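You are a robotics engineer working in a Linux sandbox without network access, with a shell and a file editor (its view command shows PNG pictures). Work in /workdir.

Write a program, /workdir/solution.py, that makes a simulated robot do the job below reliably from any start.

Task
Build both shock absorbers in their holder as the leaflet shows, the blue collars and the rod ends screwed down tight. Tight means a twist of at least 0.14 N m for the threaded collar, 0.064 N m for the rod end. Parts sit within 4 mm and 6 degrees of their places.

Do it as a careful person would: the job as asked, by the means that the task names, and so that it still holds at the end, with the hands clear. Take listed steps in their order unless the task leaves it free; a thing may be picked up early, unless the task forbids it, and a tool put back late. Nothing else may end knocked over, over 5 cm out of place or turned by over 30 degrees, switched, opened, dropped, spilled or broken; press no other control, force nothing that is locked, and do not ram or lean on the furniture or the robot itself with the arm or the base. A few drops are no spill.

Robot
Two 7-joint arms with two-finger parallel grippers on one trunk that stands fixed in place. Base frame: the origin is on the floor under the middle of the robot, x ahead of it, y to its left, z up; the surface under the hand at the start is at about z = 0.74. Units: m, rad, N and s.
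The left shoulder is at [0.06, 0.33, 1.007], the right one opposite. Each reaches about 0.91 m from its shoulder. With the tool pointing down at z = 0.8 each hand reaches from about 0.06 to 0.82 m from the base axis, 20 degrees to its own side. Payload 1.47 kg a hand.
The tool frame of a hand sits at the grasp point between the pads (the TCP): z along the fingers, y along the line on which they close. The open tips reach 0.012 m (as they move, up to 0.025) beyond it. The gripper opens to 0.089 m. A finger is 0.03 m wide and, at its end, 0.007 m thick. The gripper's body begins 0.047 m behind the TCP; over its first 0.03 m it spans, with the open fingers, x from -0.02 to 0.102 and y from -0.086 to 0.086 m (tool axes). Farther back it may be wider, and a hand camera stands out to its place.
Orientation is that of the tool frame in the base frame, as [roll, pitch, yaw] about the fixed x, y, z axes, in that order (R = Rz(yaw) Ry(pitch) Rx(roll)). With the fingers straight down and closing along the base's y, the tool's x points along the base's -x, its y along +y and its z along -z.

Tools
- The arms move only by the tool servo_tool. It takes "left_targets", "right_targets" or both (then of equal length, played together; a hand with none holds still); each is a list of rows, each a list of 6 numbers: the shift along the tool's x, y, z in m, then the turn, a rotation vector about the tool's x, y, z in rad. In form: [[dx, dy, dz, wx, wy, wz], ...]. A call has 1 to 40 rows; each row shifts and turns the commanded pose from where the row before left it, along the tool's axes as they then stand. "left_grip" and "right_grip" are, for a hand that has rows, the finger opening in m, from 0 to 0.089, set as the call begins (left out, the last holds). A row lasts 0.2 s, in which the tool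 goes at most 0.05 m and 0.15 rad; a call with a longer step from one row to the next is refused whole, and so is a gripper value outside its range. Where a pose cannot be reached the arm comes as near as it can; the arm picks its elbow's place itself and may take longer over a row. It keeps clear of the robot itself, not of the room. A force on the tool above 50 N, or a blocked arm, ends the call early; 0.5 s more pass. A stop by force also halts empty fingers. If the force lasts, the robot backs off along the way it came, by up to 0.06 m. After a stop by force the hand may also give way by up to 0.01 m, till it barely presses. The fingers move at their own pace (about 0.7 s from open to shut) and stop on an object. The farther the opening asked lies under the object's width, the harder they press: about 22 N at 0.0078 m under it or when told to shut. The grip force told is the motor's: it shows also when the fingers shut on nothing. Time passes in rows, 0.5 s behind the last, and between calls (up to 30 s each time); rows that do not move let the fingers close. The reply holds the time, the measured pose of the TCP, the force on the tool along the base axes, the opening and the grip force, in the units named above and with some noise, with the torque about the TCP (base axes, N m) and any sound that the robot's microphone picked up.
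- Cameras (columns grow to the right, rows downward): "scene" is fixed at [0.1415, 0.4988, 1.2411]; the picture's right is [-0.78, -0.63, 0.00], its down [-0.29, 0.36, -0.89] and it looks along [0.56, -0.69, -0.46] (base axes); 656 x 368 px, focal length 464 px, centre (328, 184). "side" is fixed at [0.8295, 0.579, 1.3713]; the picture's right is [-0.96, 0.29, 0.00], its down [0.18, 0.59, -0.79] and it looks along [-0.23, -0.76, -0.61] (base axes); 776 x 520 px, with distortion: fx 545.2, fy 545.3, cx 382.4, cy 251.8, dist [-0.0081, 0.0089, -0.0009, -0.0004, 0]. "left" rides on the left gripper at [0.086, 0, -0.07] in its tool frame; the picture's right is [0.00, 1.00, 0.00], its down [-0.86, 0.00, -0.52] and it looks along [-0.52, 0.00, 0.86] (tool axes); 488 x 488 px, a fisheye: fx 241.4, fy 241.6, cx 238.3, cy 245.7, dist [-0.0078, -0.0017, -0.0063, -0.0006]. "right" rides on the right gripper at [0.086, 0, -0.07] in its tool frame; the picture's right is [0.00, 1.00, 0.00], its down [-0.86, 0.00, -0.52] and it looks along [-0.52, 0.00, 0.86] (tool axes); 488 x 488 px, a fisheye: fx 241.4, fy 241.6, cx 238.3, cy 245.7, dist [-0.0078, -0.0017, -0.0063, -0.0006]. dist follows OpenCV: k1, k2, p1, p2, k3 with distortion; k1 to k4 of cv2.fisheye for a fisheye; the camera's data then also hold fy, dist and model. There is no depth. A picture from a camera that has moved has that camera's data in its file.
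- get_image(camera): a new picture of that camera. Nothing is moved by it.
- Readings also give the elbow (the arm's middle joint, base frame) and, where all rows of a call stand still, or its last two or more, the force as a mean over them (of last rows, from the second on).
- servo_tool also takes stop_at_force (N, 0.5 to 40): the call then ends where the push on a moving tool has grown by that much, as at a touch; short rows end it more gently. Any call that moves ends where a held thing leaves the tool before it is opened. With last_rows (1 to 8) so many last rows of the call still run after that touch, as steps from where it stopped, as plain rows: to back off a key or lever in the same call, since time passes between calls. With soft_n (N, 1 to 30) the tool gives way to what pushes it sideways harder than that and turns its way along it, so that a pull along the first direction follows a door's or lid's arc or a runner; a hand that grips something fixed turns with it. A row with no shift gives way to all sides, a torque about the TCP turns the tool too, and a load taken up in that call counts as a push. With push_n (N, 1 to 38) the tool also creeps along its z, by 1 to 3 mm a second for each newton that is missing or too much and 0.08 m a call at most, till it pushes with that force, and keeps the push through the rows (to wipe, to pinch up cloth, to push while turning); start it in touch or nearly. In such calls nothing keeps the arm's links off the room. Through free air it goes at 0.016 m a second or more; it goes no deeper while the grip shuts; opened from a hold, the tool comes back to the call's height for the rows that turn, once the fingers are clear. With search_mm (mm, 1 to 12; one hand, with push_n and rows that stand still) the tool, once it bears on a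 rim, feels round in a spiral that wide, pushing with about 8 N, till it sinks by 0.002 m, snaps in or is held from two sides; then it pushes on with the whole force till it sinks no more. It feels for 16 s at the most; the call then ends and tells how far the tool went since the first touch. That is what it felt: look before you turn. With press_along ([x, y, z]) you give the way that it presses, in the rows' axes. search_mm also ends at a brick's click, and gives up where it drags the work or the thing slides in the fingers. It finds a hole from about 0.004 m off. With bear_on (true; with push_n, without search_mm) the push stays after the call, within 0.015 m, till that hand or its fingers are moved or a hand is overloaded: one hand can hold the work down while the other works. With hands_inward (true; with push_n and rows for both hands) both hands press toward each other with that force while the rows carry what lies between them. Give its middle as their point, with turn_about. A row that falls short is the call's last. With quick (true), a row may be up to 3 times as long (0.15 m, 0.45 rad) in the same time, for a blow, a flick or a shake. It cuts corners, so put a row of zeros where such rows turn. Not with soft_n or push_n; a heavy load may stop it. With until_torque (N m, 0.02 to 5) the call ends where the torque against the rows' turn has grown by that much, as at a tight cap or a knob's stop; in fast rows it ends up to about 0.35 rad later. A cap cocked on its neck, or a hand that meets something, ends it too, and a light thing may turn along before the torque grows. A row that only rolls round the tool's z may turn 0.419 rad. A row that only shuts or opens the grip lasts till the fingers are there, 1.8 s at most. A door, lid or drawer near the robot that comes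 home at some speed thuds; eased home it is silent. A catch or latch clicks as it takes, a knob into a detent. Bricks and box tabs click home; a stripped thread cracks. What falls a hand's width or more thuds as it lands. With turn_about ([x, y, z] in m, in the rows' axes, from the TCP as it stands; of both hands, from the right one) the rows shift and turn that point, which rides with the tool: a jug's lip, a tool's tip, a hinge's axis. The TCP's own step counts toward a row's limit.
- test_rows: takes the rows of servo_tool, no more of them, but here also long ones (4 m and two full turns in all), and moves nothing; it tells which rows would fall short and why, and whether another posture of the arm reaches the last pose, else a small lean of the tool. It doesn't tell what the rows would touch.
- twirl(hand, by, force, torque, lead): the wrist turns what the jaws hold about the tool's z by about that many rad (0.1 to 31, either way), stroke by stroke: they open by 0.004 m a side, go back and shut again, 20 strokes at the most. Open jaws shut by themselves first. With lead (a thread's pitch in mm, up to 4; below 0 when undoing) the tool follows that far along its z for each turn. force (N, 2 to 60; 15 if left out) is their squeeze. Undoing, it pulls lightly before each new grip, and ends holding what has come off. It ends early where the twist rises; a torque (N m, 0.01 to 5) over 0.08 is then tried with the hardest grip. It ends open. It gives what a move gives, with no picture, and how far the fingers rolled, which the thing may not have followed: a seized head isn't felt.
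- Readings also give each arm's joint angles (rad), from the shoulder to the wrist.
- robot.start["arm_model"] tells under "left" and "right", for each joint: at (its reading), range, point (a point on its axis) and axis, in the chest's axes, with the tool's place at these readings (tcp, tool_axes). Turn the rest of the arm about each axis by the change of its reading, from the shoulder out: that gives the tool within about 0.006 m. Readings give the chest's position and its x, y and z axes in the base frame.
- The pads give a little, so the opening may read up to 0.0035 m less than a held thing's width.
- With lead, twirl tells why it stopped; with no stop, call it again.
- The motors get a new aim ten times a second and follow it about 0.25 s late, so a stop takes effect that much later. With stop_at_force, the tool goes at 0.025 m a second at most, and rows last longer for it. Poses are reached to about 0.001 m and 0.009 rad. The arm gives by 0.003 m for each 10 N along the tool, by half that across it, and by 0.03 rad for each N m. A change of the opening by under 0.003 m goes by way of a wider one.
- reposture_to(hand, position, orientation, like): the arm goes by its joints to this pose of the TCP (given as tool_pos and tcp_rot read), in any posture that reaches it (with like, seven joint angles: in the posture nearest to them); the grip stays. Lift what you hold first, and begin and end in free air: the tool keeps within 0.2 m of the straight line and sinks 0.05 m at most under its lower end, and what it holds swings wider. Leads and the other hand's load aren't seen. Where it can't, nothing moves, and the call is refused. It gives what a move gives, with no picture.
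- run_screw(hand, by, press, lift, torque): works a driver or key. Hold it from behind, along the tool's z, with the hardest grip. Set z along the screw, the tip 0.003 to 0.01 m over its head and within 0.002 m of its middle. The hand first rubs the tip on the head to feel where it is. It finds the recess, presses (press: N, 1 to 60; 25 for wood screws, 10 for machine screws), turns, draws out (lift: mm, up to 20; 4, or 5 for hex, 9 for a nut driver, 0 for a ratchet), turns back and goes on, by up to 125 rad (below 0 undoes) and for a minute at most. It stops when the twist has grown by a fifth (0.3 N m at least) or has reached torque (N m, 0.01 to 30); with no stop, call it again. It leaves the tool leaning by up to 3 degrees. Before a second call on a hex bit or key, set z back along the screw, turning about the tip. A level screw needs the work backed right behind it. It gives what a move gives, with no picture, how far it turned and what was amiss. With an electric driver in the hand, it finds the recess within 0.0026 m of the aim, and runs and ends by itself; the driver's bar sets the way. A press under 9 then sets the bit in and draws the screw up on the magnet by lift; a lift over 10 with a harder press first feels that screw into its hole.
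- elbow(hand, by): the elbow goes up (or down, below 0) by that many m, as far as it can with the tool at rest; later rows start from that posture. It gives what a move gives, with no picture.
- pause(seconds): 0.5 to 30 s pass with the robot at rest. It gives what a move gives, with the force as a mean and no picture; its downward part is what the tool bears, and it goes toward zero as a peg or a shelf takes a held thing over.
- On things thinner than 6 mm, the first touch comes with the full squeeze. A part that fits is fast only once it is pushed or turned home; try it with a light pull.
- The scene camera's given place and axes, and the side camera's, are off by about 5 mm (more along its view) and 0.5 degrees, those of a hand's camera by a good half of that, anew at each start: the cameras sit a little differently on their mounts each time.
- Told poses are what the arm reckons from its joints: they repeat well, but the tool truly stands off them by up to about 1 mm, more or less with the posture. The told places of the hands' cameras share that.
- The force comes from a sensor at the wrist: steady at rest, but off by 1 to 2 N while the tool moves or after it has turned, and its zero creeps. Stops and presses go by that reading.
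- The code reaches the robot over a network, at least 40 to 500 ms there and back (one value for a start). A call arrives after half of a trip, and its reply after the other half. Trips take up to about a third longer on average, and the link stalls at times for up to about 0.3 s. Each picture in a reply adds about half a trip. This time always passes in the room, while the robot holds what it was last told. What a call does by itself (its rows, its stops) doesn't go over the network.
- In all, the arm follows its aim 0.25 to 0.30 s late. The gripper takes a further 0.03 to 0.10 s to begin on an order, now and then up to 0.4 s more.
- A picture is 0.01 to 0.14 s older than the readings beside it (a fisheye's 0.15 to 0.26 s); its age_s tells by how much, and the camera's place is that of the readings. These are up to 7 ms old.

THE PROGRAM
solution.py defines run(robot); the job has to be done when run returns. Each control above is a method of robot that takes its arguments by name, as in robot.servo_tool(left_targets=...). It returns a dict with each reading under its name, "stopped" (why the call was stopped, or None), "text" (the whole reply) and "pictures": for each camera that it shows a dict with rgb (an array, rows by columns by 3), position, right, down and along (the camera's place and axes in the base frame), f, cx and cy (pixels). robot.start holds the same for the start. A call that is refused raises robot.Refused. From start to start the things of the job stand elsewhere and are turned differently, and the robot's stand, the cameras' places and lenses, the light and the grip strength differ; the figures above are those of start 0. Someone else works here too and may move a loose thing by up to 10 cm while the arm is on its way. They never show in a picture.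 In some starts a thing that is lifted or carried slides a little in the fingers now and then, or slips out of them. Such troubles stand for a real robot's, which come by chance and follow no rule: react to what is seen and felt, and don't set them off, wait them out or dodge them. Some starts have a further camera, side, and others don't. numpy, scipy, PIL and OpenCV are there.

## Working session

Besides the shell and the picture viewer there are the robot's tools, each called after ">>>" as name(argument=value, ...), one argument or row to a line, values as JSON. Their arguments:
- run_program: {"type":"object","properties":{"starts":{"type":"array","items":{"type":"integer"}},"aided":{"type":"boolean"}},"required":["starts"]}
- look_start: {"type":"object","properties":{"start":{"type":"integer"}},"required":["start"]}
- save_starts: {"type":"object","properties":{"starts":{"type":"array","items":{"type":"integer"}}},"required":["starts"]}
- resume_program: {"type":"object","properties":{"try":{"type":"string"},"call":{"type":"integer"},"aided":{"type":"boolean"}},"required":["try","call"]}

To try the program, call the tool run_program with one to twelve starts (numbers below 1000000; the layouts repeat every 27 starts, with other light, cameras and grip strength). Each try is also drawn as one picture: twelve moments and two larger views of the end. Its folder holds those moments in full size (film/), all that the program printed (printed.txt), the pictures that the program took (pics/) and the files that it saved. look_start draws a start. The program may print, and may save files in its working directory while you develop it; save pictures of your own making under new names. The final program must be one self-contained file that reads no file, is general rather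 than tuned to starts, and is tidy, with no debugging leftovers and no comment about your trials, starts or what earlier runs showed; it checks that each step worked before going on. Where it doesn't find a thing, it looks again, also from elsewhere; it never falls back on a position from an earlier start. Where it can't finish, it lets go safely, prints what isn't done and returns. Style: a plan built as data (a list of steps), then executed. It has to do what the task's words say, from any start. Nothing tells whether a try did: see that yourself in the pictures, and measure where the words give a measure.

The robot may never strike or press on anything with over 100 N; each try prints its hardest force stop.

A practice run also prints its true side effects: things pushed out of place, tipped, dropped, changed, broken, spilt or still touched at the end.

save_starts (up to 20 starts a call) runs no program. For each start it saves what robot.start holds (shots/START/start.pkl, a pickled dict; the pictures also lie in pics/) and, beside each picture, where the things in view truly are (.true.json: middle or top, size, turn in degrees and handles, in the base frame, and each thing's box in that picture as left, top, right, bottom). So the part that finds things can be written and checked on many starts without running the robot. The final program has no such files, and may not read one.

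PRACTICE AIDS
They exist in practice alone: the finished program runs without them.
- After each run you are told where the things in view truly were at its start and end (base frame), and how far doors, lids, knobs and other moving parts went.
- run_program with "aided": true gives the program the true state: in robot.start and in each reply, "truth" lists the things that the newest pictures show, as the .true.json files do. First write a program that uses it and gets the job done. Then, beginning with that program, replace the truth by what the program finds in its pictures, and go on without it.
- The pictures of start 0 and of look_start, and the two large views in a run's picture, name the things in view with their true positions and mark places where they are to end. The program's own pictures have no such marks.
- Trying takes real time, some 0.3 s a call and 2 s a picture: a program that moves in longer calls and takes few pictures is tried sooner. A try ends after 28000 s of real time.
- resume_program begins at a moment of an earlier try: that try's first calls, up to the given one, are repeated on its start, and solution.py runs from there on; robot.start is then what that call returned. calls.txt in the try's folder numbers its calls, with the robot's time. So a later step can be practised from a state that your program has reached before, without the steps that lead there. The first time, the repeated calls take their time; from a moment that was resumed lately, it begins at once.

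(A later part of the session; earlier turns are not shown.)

>>> run_program(
  starts=[200,201,202,203,204,205,206,207,208,209,210,211],
)

```text
start 200: the program ran to its end; ended at 1033 s after 528 calls; force stops 0; side effects: none; picture: runs/033_start200/film.png
truly, at the start (base frame, m): shock body middle [0.586, 0.085, 0.762], turned -70.0 degrees; preload spacer middle [0.732, 0.109, 0.744], turned 49.0 degrees; bump stop middle [0.712, 0.032, 0.746], turned -87.0 degrees; coil spring middle [0.762, -0.098, 0.777], turned -5.0 degrees; spring cup middle [0.538, 0.193, 0.746], turned -83.0 degrees; shock body middle [0.593, -0.23, 0.762], turned -91.0 degrees; preload spacer middle [0.694, -0.262, 0.744], turned 100.0 degrees; bump stop middle [0.771, -0.157, 0.746], turned 180.0 degrees; coil spring middle [0.687, -0.131, 0.777], turned -9.0 degrees; spring cup middle [0.448, -0.155, 0.746], turned -128.0 degrees; threaded collar middle [0.584, 0.296, 0.744], turned -25.0 degrees; rod end middle [0.728, -0.027, 0.756], turned -78.0 degrees; threaded collar middle [0.471, -0.037, 0.744], turned -89.0 degrees; rod end middle [0.783, -0.262, 0.756], turned -16.0 degrees; shock rest middle [0.573, 0.08, 0.752], turned -70.0 degrees; speed controller middle [0.58, 0.35, 0.75], turned -90.0 degrees
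truly, at the end (base frame, m): shock body middle [0.63, -0.018, 0.812], turned 85.0 degrees; preload spacer middle [0.63, -0.017, 0.784], turned 33.0 degrees; bump stop middle [0.63, -0.017, 0.839], turned -101.0 degrees; coil spring middle [0.63, -0.018, 0.826], turned -110.0 degrees; spring cup middle [0.63, -0.018, 0.865], turned -37.0 degrees; shock body middle [0.63, -0.102, 0.812], turned 92.0 degrees; preload spacer middle [0.631, -0.102, 0.784], turned 115.0 degrees; bump stop middle [0.631, -0.102, 0.839], turned 60.0 degrees; coil spring middle [0.63, -0.102, 0.826], turned -165.0 degrees; spring cup middle [0.631, -0.102, 0.865], turned -84.0 degrees; threaded collar middle [0.63, -0.018, 0.776], turned 147.0 degrees; rod end middle [0.78, 0.057, 0.746], turned -58.0 degrees; threaded collar middle [0.63, -0.102, 0.776], turned 67.0 degrees; rod end middle [0.783, -0.262, 0.756], turned -16.0 degrees; post collar middle [0.525, 0.405, 0.744], turned -90.0 degrees; narrow foam wheel middle [0.565, 0.455, 0.765], turned 0.0 degrees
make room: the coil spring has slipped out of the right hand
make room: the rod end is no longer where it was
fit the left coil spring: the coil spring has slipped out of the right hand
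start the left rod end: there is no room to grip the rod end
start the left rod end: there is no room to grip the rod end
start the left rod end: there is no room to grip the rod end
start the left rod end: there is no room to grip the rod end
start the left rod end: there is no room to grip the rod end
start the left rod end: there is no room to grip the rod end
start the left rod end: there is no room to grip the rod end
start the left rod end: there is no room to grip the rod end
Not done: start the left rod end; tighten the left rod end; start the right rod end; tighten the right rod end; take the hands away

start 201: the program ran to its end; ended at 1389 s after 539 calls; force stops 1, the hardest at 50 N; side effects: none; picture: runs/033_start201/film.png
truly, at the start (base frame, m): shock body middle [0.514, 0.072, 0.762], turned -96.0 degrees; preload spacer middle [0.536, 0.208, 0.744], turned -177.0 degrees; bump stop middle [0.533, 0.131, 0.746], turned 84.0 degrees; coil spring middle [0.633, 0.197, 0.777], turned -6.0 degrees; spring cup middle [0.541, -0.117, 0.746], turned -36.0 degrees; shock body middle [0.57, -0.179, 0.762], turned -87.0 degrees; preload spacer middle [0.662, -0.272, 0.744], turned -113.0 degrees; bump stop middle [0.669, -0.193, 0.746], turned 14.0 degrees; coil spring middle [0.701, 0.001, 0.777], turned 147.0 degrees; spring cup middle [0.697, -0.093, 0.746], turned 110.0 degrees; threaded collar middle [0.664, 0.281, 0.744], turned 86.0 degrees; rod end middle [0.611, 0.243, 0.756], turned -130.0 degrees; threaded collar middle [0.591, -0.361, 0.744], turned 54.0 degrees; rod end middle [0.604, -0.074, 0.76], turned -175.0 degrees; shock rest middle [0.5, 0.073, 0.752], turned -96.0 degrees; shock rest middle [0.556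, -0.18, 0.752], turned -87.0 degrees
truly, at the end (base frame, m): shock body middle [0.63, -0.018, 0.812], turned 85.0 degrees; preload spacer middle [0.63, -0.018, 0.784], turned -178.0 degrees; bump stop middle [0.63, -0.017, 0.839], turned 84.0 degrees; coil spring middle [0.63, -0.017, 0.826], turned 9.0 degrees; spring cup middle [0.63, -0.102, 0.865], turned 139.0 degrees; shock body middle [0.63, -0.102, 0.812], turned 88.0 degrees; preload spacer middle [0.63, -0.102, 0.784], turned -97.0 degrees; bump stop middle [0.63, -0.102, 0.839], turned -136.0 degrees; coil spring middle [0.631, -0.102, 0.826], turned 134.0 degrees; spring cup middle [0.63, -0.017, 0.865], turned -41.0 degrees; threaded collar middle [0.63, -0.018, 0.776], turned 52.0 degrees; rod end middle [0.63, -0.018, 0.888], turned 78.0 degrees; threaded collar middle [0.63, -0.102, 0.776], turned -127.0 degrees; rod end middle [0.63, -0.102, 0.888], turned -55.0 degrees; speed controller middle [0.58, 0.35, 0.75], turned -90.0 degrees; shock rest middle [0.556, -0.18, 0.752], turned -87.0 degrees
fit the left collar: the threaded collar is no longer where it was
Both shock absorbers are built.

start 202: the program ran to its end; ended at 1315 s after 515 calls; force stops 1, the hardest at 50 N; side effects: none; picture: runs/033_start202/film.png
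truly, at the start (base frame, m): shock body middle [0.531, 0.044, 0.762], turned -69.0 degrees; preload spacer middle [0.724, 0.138, 0.744], turned 102.0 degrees; bump stop middle [0.828, 0.302, 0.746], turned 163.0 degrees; coil spring middle [0.668, 0.194, 0.777], turned 112.0 degrees; spring cup middle [0.612, 0.212, 0.746], turned -168.0 degrees; shock body middle [0.601, -0.196, 0.762], turned -104.0 degrees; preload spacer middle [0.731, -0.042, 0.744], turned -95.0 degrees; bump stop middle [0.607, -0.336, 0.746], turned 9.0 degrees; coil spring middle [0.569, -0.382, 0.777], turned 51.0 degrees; spring cup middle [0.451, -0.21, 0.746], turned -96.0 degrees; threaded collar middle [0.868, 0.245, 0.744], turned 162.0 degrees; rod end middle [0.519, 0.181, 0.756], turned -97.0 degrees; threaded collar middle [0.687, 0.058, 0.744], turned -74.0 degrees; rod end middle [0.697, -0.212, 0.756], turned 8.0 degrees; shock rest middle [0.587, -0.192, 0.752], turned -104.0 degrees; shock rest middle [0.518, 0.039, 0.752], turned -69.0 degrees
truly, at the end (base frame, m): shock body middle [0.63, -0.018, 0.812], turned 86.0 degrees; preload spacer middle [0.63, -0.018, 0.784], turned -167.0 degrees; bump stop middle [0.63, -0.018, 0.839], turned 119.0 degrees; coil spring middle [0.63, -0.017, 0.826], turned 113.0 degrees; spring cup middle [0.63, -0.018, 0.865], turned -152.0 degrees; shock body middle [0.63, -0.102, 0.812], turned 87.0 degrees; preload spacer middle [0.63, -0.102, 0.784], turned -107.0 degrees; bump stop middle [0.63, -0.102, 0.839], turned -168.0 degrees; coil spring middle [0.63, -0.102, 0.826], turned -108.0 degrees; spring cup middle [0.63, -0.102, 0.865], turned 44.0 degrees; threaded collar middle [0.63, -0.018, 0.776], turned 124.0 degrees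; rod end middle [0.63, -0.018, 0.888], turned 64.0 degrees; threaded collar middle [0.63, -0.102, 0.776], turned 42.0 degrees; rod end middle [0.63, -0.102, 0.888], turned 115.0 degrees; post collar middle [0.525, 0.405, 0.744], turned -90.0 degrees; narrow foam wheel middle [0.565, 0.455, 0.765], turned 0.0 degrees
Both shock absorbers are built.

start 203: the program ran to its end; ended at 1415 s after 533 calls; force stops 1, the hardest at 50 N; side effects: none; picture: runs/033_start203/film.png
truly, at the start (base frame, m): shock body middle [0.637, 0.076, 0.762], turned -81.0 degrees; preload spacer middle [0.729, -0.077, 0.744], turned -67.0 degrees; bump stop middle [0.84, 0.269, 0.746], turned -138.0 degrees; coil spring middle [0.635, 0.172, 0.777], turned -61.0 degrees; spring cup middle [0.565, -0.076, 0.746], turned -178.0 degrees; shock body middle [0.637, -0.235, 0.762], turned -77.0 degrees; preload spacer middle [0.535, -0.325, 0.744], turned 6.0 degrees; bump stop middle [0.557, -0.155, 0.746], turned -108.0 degrees; coil spring middle [0.7, 0.016, 0.777], turned -90.0 degrees; spring cup middle [0.661, -0.39, 0.746], turned -35.0 degrees; threaded collar middle [0.563, 0.154, 0.744], turned 52.0 degrees; rod end middle [0.701, 0.156, 0.756], turned 76.0 degrees; threaded collar middle [0.436, -0.304, 0.744], turned 113.0 degrees; rod end middle [0.62, -0.166, 0.756], turned -80.0 degrees; shock rest middle [0.623, -0.238, 0.752], turned -77.0 degrees; narrow foam wheel middle [0.565, 0.455, 0.765], turned 0.0 degrees
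truly, at the end (base frame, m): shock body middle [0.63, -0.018, 0.812], turned 87.0 degrees; preload spacer middle [0.63, -0.018, 0.784], turned -81.0 degrees; bump stop middle [0.63, -0.018, 0.839], turned 178.0 degrees; coil spring middle [0.629, -0.017, 0.826], turned -45.0 degrees; spring cup middle [0.63, -0.018, 0.865], turned 77.0 degrees; shock body middle [0.63, -0.102, 0.812], turned 86.0 degrees; preload spacer middle [0.63, -0.102, 0.784], turned -144.0 degrees; bump stop middle [0.63, -0.102, 0.839], turned 115.0 degrees; coil spring middle [0.631, -0.101, 0.826], turned -114.0 degrees; spring cup middle [0.63, -0.102, 0.865], turned 140.0 degrees; threaded collar middle [0.63, -0.018, 0.776], turned -86.0 degrees; rod end middle [0.63, -0.018, 0.888], turned 50.0 degrees; threaded collar middle [0.63, -0.102, 0.776], turned -42.0 degrees; rod end middle [0.63, -0.102, 0.888], turned -58.0 degrees; post collar middle [0.525, 0.405, 0.744], turned -90.0 degrees; narrow foam wheel middle [0.565, 0.455, 0.765], turned 0.0 degrees
Both shock absorbers are built.

start 204: the program ran to its end; ended at 1375 s after 549 calls; force stops 1, the hardest at 50 N; side effects: none; picture: runs/033_start204/film.png
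truly, at the start (base frame, m): shock body middle [0.546, 0.099, 0.762], turned -80.0 degrees; preload spacer middle [0.8, 0.224, 0.744], turned 43.0 degrees; bump stop middle [0.646, 0.16, 0.746], turned 173.0 degrees; coil spring middle [0.686, 0.068, 0.777], turned 173.0 degrees; spring cup middle [0.753, 0.059, 0.746], turned -5.0 degrees; shock body middle [0.528, -0.178, 0.762], turned -103.0 degrees; preload spacer middle [0.474, -0.089, 0.744], turned -110.0 degrees; bump stop middle [0.688, -0.274, 0.746], turned -73.0 degrees; coil spring middle [0.732, -0.028, 0.777], turned -81.0 degrees; spring cup middle [0.574, -0.369, 0.746], turned -52.0 degrees; threaded collar middle [0.627, 0.221, 0.744], turned -58.0 degrees; rod end middle [0.562, -0.056, 0.756], turned -22.0 degrees; threaded collar middle [0.743, -0.201, 0.744], turned 8.0 degrees; rod end middle [0.733, -0.129, 0.756], turned -4.0 degrees; shock rest middle [0.532, 0.096, 0.752], turned -80.0 degrees; shock rest middle [0.514, -0.175, 0.752], turned -103.0 degrees
truly, at the end (base frame, m): shock body middle [0.63, -0.017, 0.812], turned 88.0 degrees; preload spacer middle [0.631, -0.017, 0.784], turned 16.0 degrees; bump stop middle [0.63, -0.018, 0.839], turned 177.0 degrees; coil spring middle [0.631, -0.018, 0.826], turned -153.0 degrees; spring cup middle [0.63, -0.018, 0.865], turned -31.0 degrees; shock body middle [0.63, -0.102, 0.812], turned 86.0 degrees; preload spacer middle [0.63, -0.102, 0.784], turned 29.0 degrees; bump stop middle [0.63, -0.102, 0.839], turned 151.0 degrees; coil spring middle [0.63, -0.101, 0.826], turned -162.0 degrees; spring cup middle [0.63, -0.102, 0.865], turned 138.0 degrees; threaded collar middle [0.63, -0.017, 0.776], turned -40.0 degrees;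 rod end middle [0.63, -0.017, 0.888], turned 94.0 degrees; threaded collar middle [0.63, -0.102, 0.776], turned 18.0 degrees; rod end middle [0.63, -0.102, 0.888], turned -60.0 degrees; post collar middle [0.525, 0.405, 0.744], turned -90.0 degrees; narrow foam wheel middle [0.565, 0.455, 0.765], turned 0.0 degrees
start the right rod end: the rod end sits badly in the fingers
Both shock absorbers are built.

start 205: the program ran to its end; ended at 1298 s after 533 calls; force stops 0; side effects: none; picture: runs/033_start205/film.png
truly, at the start (base frame, m): shock body middle [0.715, -0.033, 0.762], turned -85.0 degrees; preload spacer middle [0.452, -0.227, 0.744], turned 27.0 degrees; bump stop middle [0.616, -0.007, 0.746], turned -102.0 degrees; coil spring middle [0.699, -0.186, 0.777], turned -123.0 degrees; spring cup middle [0.688, 0.128, 0.746], turned -93.0 degrees; shock body middle [0.604, -0.332, 0.762], turned -83.0 degrees; preload spacer middle [0.75, -0.366, 0.744], turned -177.0 degrees; bump stop middle [0.704, -0.359, 0.746], turned -123.0 degrees; coil spring middle [0.723, -0.277, 0.777], turned -27.0 degrees; spring cup middle [0.562, -0.445, 0.746], turned -46.0 degrees; threaded collar middle [0.689, 0.048, 0.744], turned 161.0 degrees; rod end middle [0.711, -0.135, 0.756], turned 120.0 degrees; threaded collar middle [0.513, -0.524, 0.744], turned 142.0 degrees; rod end middle [0.491, -0.116, 0.756], turned 1.0 degrees; shock rest middle [0.701, -0.034, 0.752], turned -85.0 degrees; shock rest middle [0.59, -0.334, 0.752], turned -83.0 degrees
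truly, at the end (base frame, m): shock body middle [0.63, -0.118, 0.812], turned 87.0 degrees; preload spacer middle [0.63, -0.118, 0.784], turned 58.0 degrees; bump stop middle [0.63, -0.118, 0.839], turned -95.0 degrees; coil spring middle [0.63, -0.118, 0.826], turned -66.0 degrees; spring cup middle [0.63, -0.118, 0.865], turned -137.0 degrees; shock body middle [0.63, -0.202, 0.812], turned 88.0 degrees; preload spacer middle [0.63, -0.201, 0.784], turned -160.0 degrees; bump stop middle [0.63, -0.202, 0.839], turned 120.0 degrees; coil spring middle [0.63, -0.201, 0.826], turned 153.0 degrees; spring cup middle [0.63, -0.201, 0.865], turned 150.0 degrees; threaded collar middle [0.63, -0.118, 0.776], turned 43.0 degrees; rod end middle [0.63, -0.202, 0.888], turned -70.0 degrees; threaded collar middle [0.63, -0.202, 0.776], turned 13.0 degrees; rod end middle [0.63, -0.118, 0.888], turned -56.0 degrees; shock rest middle [0.591, -0.335, 0.752], turned -82.0 degrees; speed controller middle [0.58, 0.25, 0.75], turned -90.0 degrees
fit the left preload spacer: the preload spacer is no longer where it was
Both shock absorbers are built.

start 206: the program ran to its end; ended at 1310 s after 560 calls; force stops 0; side effects: none; picture: runs/033_start206/film.png
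truly, at the start (base frame, m): shock body middle [0.56, 0.092, 0.762], turned -88.0 degrees; preload spacer middle [0.827, 0.281, 0.744], turned 42.0 degrees; bump stop middle [0.679, 0.072, 0.746], turned -27.0 degrees; coil spring middle [0.717, 0.281, 0.777], turned 78.0 degrees; spring cup middle [0.568, 0.003, 0.746], turned 145.0 degrees; shock body middle [0.627, -0.187, 0.762], turned -90.0 degrees; preload spacer middle [0.442, -0.218, 0.744], turned -35.0 degrees; bump stop middle [0.537, -0.14, 0.746], turned 89.0 degrees; coil spring middle [0.681, 0.118, 0.777], turned -15.0 degrees; spring cup middle [0.614, -0.267, 0.746], turned 177.0 degrees; threaded collar middle [0.681, 0.205, 0.744], turned 126.0 degrees; rod end middle [0.446, 0.072, 0.756], turned 148.0 degrees; threaded collar middle [0.719, -0.103, 0.744], turned 101.0 degrees; rod end middle [0.495, -0.12, 0.756], turned 121.0 degrees; shock rest middle [0.546, 0.091, 0.752], turned -88.0 degrees; shock rest middle [0.613, -0.187, 0.752], turned -90.0 degrees
truly, at the end (base frame, m): shock body middle [0.63, -0.018, 0.812], turned 87.0 degrees; preload spacer middle [0.63, -0.018, 0.784], turned 11.0 degrees; bump stop middle [0.63, -0.018, 0.839], turned 31.0 degrees; coil spring middle [0.629, -0.103, 0.826], turned 58.0 degrees; spring cup middle [0.63, -0.018, 0.865], turned 133.0 degrees; shock body middle [0.63, -0.102, 0.812], turned 87.0 degrees; preload spacer middle [0.631, -0.102, 0.784], turned 98.0 degrees; bump stop middle [0.631, -0.102, 0.839], turned 18.0 degrees; coil spring middle [0.63, -0.017, 0.826], turned -13.0 degrees; spring cup middle [0.63, -0.102, 0.865], turned 180.0 degrees; threaded collar middle [0.63, -0.018, 0.776], turned 77.0 degrees; rod end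 middle [0.63, -0.018, 0.888], turned 135.0 degrees; threaded collar middle [0.63, -0.102, 0.776], turned 82.0 degrees; rod end middle [0.63, -0.102, 0.888], turned 103.0 degrees; post collar middle [0.525, 0.405, 0.744], turned -90.0 degrees; narrow foam wheel middle [0.565, 0.455, 0.765], turned 0.0 degrees
fit the left coil spring: the coil spring did not go down
Both shock absorbers are built.

start 207: the program ran to its end; ended at 1421 s after 517 calls; force stops 0; side effects: none; picture: runs/033_start207/film.png
truly, at the start (base frame, m): shock body middle [0.645, 0.094, 0.762], turned -111.0 degrees; preload spacer middle [0.562, 0.288, 0.744], turned -143.0 degrees; bump stop middle [0.453, 0.029, 0.746], turned -100.0 degrees; coil spring middle [0.839, 0.29, 0.777], turned 30.0 degrees; spring cup middle [0.537, 0.142, 0.746], turned 45.0 degrees; shock body middle [0.549, -0.173, 0.762], turned -105.0 degrees; preload spacer middle [0.551, -0.062, 0.744], turned -22.0 degrees; bump stop middle [0.695, -0.179, 0.746], turned 174.0 degrees; coil spring middle [0.677, -0.133, 0.777], turned -50.0 degrees; spring cup middle [0.47, -0.063, 0.746], turned 139.0 degrees; threaded collar middle [0.651, 0.211, 0.744], turned -133.0 degrees; rod end middle [0.634, -0.064, 0.76], turned -18.0 degrees; threaded collar middle [0.668, -0.262, 0.744], turned 0.0 degrees; rod end middle [0.596, -0.278, 0.756], turned -135.0 degrees; speed controller middle [0.58, 0.35, 0.75], turned -90.0 degrees; shock rest middle [0.632, 0.099, 0.752], turned -111.0 degrees
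truly, at the end (base frame, m): shock body middle [0.63, -0.018, 0.812], turned 86.0 degrees; preload spacer middle [0.63, -0.018, 0.784], turned -126.0 degrees; bump stop middle [0.63, -0.018, 0.839], turned -25.0 degrees; coil spring middle [0.631, -0.018, 0.826], turned -14.0 degrees; spring cup middle [0.63, -0.018, 0.865], turned 91.0 degrees; shock body middle [0.63, -0.102, 0.812], turned 89.0 degrees; preload spacer middle [0.63, -0.102, 0.784], turned -33.0 degrees; bump stop middle [0.63, -0.102, 0.839], turned 44.0 degrees; coil spring middle [0.631, -0.103, 0.826], turned -15.0 degrees; spring cup middle [0.63, -0.102, 0.865], turned -82.0 degrees; threaded collar middle [0.63, -0.018, 0.776], turned -135.0 degrees; rod end middle [0.63, -0.018, 0.888], turned 79.0 degrees; threaded collar middle [0.63, -0.102, 0.776], turned -10.0 degrees; rod end middle [0.63, -0.102, 0.888], turned 117.0 degrees; post collar middle [0.525, 0.405, 0.744], turned -90.0 degrees; narrow foam wheel middle [0.565, 0.455, 0.765], turned 0.0 degrees
Both shock absorbers are built.

start 208: the program ran to its end; ended at 1421 s after 552 calls; force stops 0; side effects: none; picture: runs/033_start208/film.png
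truly, at the start (base frame, m): shock body middle [0.656, 0.059, 0.762], turned -97.0 degrees; preload spacer middle [0.518, -0.079, 0.744], turned -54.0 degrees; bump stop middle [0.665, 0.239, 0.746], turned -100.0 degrees; coil spring middle [0.72, -0.145, 0.777], turned -83.0 degrees; spring cup middle [0.491, 0.261, 0.746], turned 121.0 degrees; shock body middle [0.62, -0.206, 0.762], turned -111.0 degrees; preload spacer middle [0.701, -0.047, 0.744], turned -164.0 degrees; bump stop middle [0.452, -0.075, 0.746], turned -68.0 degrees; coil spring middle [0.458, -0.311, 0.777], turned 53.0 degrees; spring cup middle [0.757, -0.236, 0.746], turned 49.0 degrees; threaded collar middle [0.584, 0.202, 0.744], turned 115.0 degrees; rod end middle [0.74, 0.011, 0.756], turned 166.0 degrees; threaded collar middle [0.445, -0.182, 0.744], turned 157.0 degrees; rod end middle [0.812, -0.307, 0.756], turned -176.0 degrees; shock rest middle [0.607, -0.201, 0.752], turned -111.0 degrees; peg block middle [0.74, -0.322, 0.746], turned -90.0 degrees
truly, at the end (base frame, m): shock body middle [0.63, -0.018, 0.812], turned 86.0 degrees; preload spacer middle [0.63, -0.102, 0.784], turned 67.0 degrees; bump stop middle [0.63, -0.018, 0.839], turned -99.0 degrees; coil spring middle [0.631, -0.017, 0.826], turned 6.0 degrees; spring cup middle [0.63, -0.018, 0.865], turned 161.0 degrees; shock body middle [0.63, -0.102, 0.812], turned 86.0 degrees; preload spacer middle [0.631, -0.018, 0.784], turned 152.0 degrees; bump stop middle [0.63, -0.101, 0.839], turned -173.0 degrees; coil spring middle [0.631, -0.101, 0.826], turned -101.0 degrees; spring cup middle [0.63, -0.102, 0.865], turned -73.0 degrees; threaded collar middle [0.63, -0.018, 0.776], turned 142.0 degrees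; rod end middle [0.63, -0.018, 0.888], turned 8.0 degrees; threaded collar middle [0.63, -0.102, 0.776], turned -73.0 degrees; rod end middle [0.63, -0.102, 0.888], turned -142.0 degrees; post collar middle [0.525, 0.405, 0.744], turned -90.0 degrees; speed controller middle [0.58, 0.35, 0.75], turned -90.0 degrees
Both shock absorbers are built.

start 209: the program ran to its end; ended at 1340 s after 514 calls; force stops 1, the hardest at 50 N; side effects: none; picture: runs/033_start209/film.png
truly, at the start (base frame, m): shock body middle [0.71, 0.057, 0.762], turned -102.0 degrees; preload spacer middle [0.734, -0.005, 0.744], turned 178.0 degrees; bump stop middle [0.593, 0.152, 0.746], turned 106.0 degrees; coil spring middle [0.657, 0.133, 0.777], turned 97.0 degrees; spring cup middle [0.503, 0.231, 0.746], turned -145.0 degrees; shock body middle [0.614, -0.207, 0.762], turned -90.0 degrees; preload spacer middle [0.508, -0.018, 0.744], turned 175.0 degrees; bump stop middle [0.564, -0.381, 0.746], turned -23.0 degrees; coil spring middle [0.507, -0.373, 0.777], turned -16.0 degrees; spring cup middle [0.424, -0.146, 0.746], turned 116.0 degrees; threaded collar middle [0.518, 0.112, 0.744], turned 149.0 degrees; rod end middle [0.733, 0.275, 0.756], turned 100.0 degrees; threaded collar middle [0.726, -0.236, 0.744], turned -52.0 degrees; rod end middle [0.625, -0.293, 0.756], turned -141.0 degrees; shock rest middle [0.6, -0.207, 0.752], turned -90.0 degrees; shock rest middle [0.696, 0.06, 0.752], turned -102.0 degrees
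truly, at the end (base frame, m): shock body middle [0.63, -0.018, 0.812], turned 86.0 degrees; preload spacer middle [0.63, -0.018, 0.784], turned 163.0 degrees; bump stop middle [0.63, -0.018, 0.839], turned 137.0 degrees; coil spring middle [0.629, -0.018, 0.826], turned 173.0 degrees; spring cup middle [0.629, -0.018, 0.865], turned 34.0 degrees; shock body middle [0.63, -0.102, 0.812], turned 89.0 degrees; preload spacer middle [0.63, -0.102, 0.784], turned -32.0 degrees; bump stop middle [0.63, -0.102, 0.839], turned 166.0 degrees; coil spring middle [0.63, -0.101, 0.826], turned -147.0 degrees; spring cup middle [0.63, -0.102, 0.865], turned -91.0 degrees; threaded collar middle [0.63, -0.018, 0.776], turned -155.0 degrees; rod end middle [0.63, -0.018, 0.888], turned -100.0 degrees; threaded collar middle [0.63, -0.102, 0.776], turned -41.0 degrees; rod end middle [0.63, -0.102, 0.888], turned 144.0 degrees; post collar middle [0.525, 0.405, 0.744], turned -90.0 degrees; narrow foam wheel middle [0.565, 0.455, 0.765], turned 0.0 degrees
Both shock absorbers are built.

start 210: the program ran to its end; ended at 1317 s after 524 calls; force stops 0; side effects: none; picture: runs/033_start210/film.png
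truly, at the start (base frame, m): shock body middle [0.632, 0.011, 0.762], turned -65.0 degrees; preload spacer middle [0.465, -0.024, 0.744], turned 119.0 degrees; bump stop middle [0.559, -0.065, 0.746], turned -32.0 degrees; coil spring middle [0.573, 0.214, 0.777], turned -142.0 degrees; spring cup middle [0.505, -0.118, 0.746], turned 118.0 degrees; shock body middle [0.643, -0.233, 0.762], turned -81.0 degrees; preload spacer middle [0.727, -0.115, 0.744], turned -41.0 degrees; bump stop middle [0.619, -0.467, 0.746], turned 2.0 degrees; coil spring middle [0.711, -0.175, 0.777], turned 178.0 degrees; spring cup middle [0.534, -0.267, 0.746], turned 84.0 degrees; threaded collar middle [0.735, -0.023, 0.744], turned 92.0 degrees; rod end middle [0.643, -0.125, 0.76], turned 142.0 degrees; threaded collar middle [0.54, -0.444, 0.744], turned 27.0 degrees; rod end middle [0.642, -0.396, 0.756], turned 68.0 degrees; speed controller middle [0.58, 0.3, 0.75], turned -90.0 degrees; shock rest middle [0.62, 0.005, 0.752], turned -65.0 degrees
truly, at the end (base frame, m): shock body middle [0.63, -0.068, 0.812], turned 86.0 degrees; preload spacer middle [0.63, -0.067, 0.784], turned -168.0 degrees; bump stop middle [0.63, -0.068, 0.839], turned -143.0 degrees; coil spring middle [0.629, -0.068, 0.826], turned -108.0 degrees; spring cup middle [0.63, -0.068, 0.865], turned 165.0 degrees; shock body middle [0.63, -0.152, 0.812], turned 86.0 degrees; preload spacer middle [0.63, -0.152, 0.784], turned -53.0 degrees; bump stop middle [0.63, -0.152, 0.839], turned 162.0 degrees; coil spring middle [0.63, -0.151, 0.826], turned -7.0 degrees; spring cup middle [0.63, -0.152, 0.865], turned -96.0 degrees; threaded collar middle [0.63, -0.068, 0.776], turned 76.0 degrees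; rod end middle [0.63, -0.068, 0.888], turned 125.0 degrees; threaded collar middle [0.63, -0.152, 0.776], turned -123.0 degrees; rod end middle [0.63, -0.152, 0.888], turned -74.0 degrees; post collar middle [0.525, 0.355, 0.744], turned -90.0 degrees; narrow foam wheel middle [0.565, 0.405, 0.765], turned 0.0 degrees
start the right rod end: the rod end sits badly in the fingers
Both shock absorbers are built.

start 211: the program ran to its end; ended at 1297 s after 549 calls; force stops 1, the hardest at 50 N; side effects: none; picture: runs/033_start211/film.png
truly, at the start (base frame, m): shock body middle [0.635, 0.116, 0.762], turned -70.0 degrees; preload spacer middle [0.56, 0.019, 0.744], turned 164.0 degrees; bump stop middle [0.612, 0.186, 0.746], turned 91.0 degrees; coil spring middle [0.756, 0.069, 0.777], turned 136.0 degrees; spring cup middle [0.666, 0.237, 0.746], turned 36.0 degrees; shock body middle [0.686, -0.189, 0.762], turned -97.0 degrees; preload spacer middle [0.678, 0.019, 0.744], turned -168.0 degrees; bump stop middle [0.593, -0.276, 0.746], turned 156.0 degrees; coil spring middle [0.75, 0.01, 0.777], turned -55.0 degrees; spring cup middle [0.436, -0.29, 0.746], turned 78.0 degrees; threaded collar middle [0.432, 0.012, 0.744], turned 92.0 degrees; rod end middle [0.456, 0.152, 0.756], turned 104.0 degrees; threaded collar middle [0.511, -0.054, 0.744], turned 53.0 degrees; rod end middle [0.711, -0.108, 0.756], turned -47.0 degrees; shock rest middle [0.622, 0.112, 0.752], turned -70.0 degrees; shock rest middle [0.672, -0.187, 0.752], turned -97.0 degrees
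truly, at the end (base frame, m): shock body middle [0.63, -0.018, 0.812], turned 87.0 degrees; preload spacer middle [0.63, -0.101, 0.784], turned 151.0 degrees; bump stop middle [0.63, -0.018, 0.839], turned 106.0 degrees; coil spring middle [0.629, -0.018, 0.826], turned 108.0 degrees; spring cup middle [0.629, -0.018, 0.865], turned 40.0 degrees; shock body middle [0.63, -0.101, 0.812], turned 88.0 degrees; preload spacer middle [0.63, -0.018, 0.784], turned -105.0 degrees; bump stop middle [0.63, -0.101, 0.839], turned -19.0 degrees; coil spring middle [0.63, -0.101, 0.826], turned 125.0 degrees; spring cup middle [0.63, -0.101, 0.865], turned -74.0 degrees; threaded collar middle [0.63, -0.018, 0.776], turned 166.0 degrees; rod end middle [0.63, -0.018, 0.888], turned 125.0 degrees; threaded collar middle [0.63, -0.101, 0.776], turned -173.0 degrees; rod end middle [0.63, -0.101, 0.888], turned -58.0 degrees; speed controller middle [0.58, 0.35, 0.75], turned -90.0 degrees; battery brace middle [0.7, 0.325, 0.746], turned 0.0 degrees
Both shock absorbers are built.
```

```bash
cd /workdir && ls && cmp solution.py keep/v033.py && echo same && wc -l src/*.py && ls -d */ | head -50 && ls tries 2>/dev/null | tail -20
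```

```text
dev
dg
dr
fin
keep
lg
mk
mockall
pics
py
runs
shots
show
solution.py
src
st
start0
tmp
same
  115 src/a_head.py
   92 src/b_parts.py
  255 src/c_vision.py
  186 src/d_find.py
  284 src/e_arm.py
  240 src/f_bench.py
  325 src/g_job.py
  335 src/h_build.py
 1832 total
dev/
keep/
pics/
runs/
shots/
src/
start0/
tmp/
```

```bash
cd /workdir && ls runs | tail -14 && ls runs/033_200 | head && cat runs/033_200/printed.txt | head -40
```

```text
032_start157
032_start159
033_start200
033_start201
033_start202
033_start203
033_start204
033_start205
033_start206
033_start207
033_start208
033_start209
033_start210
033_start211
cat: runs/033_200/printed.txt: No such file or directory
```

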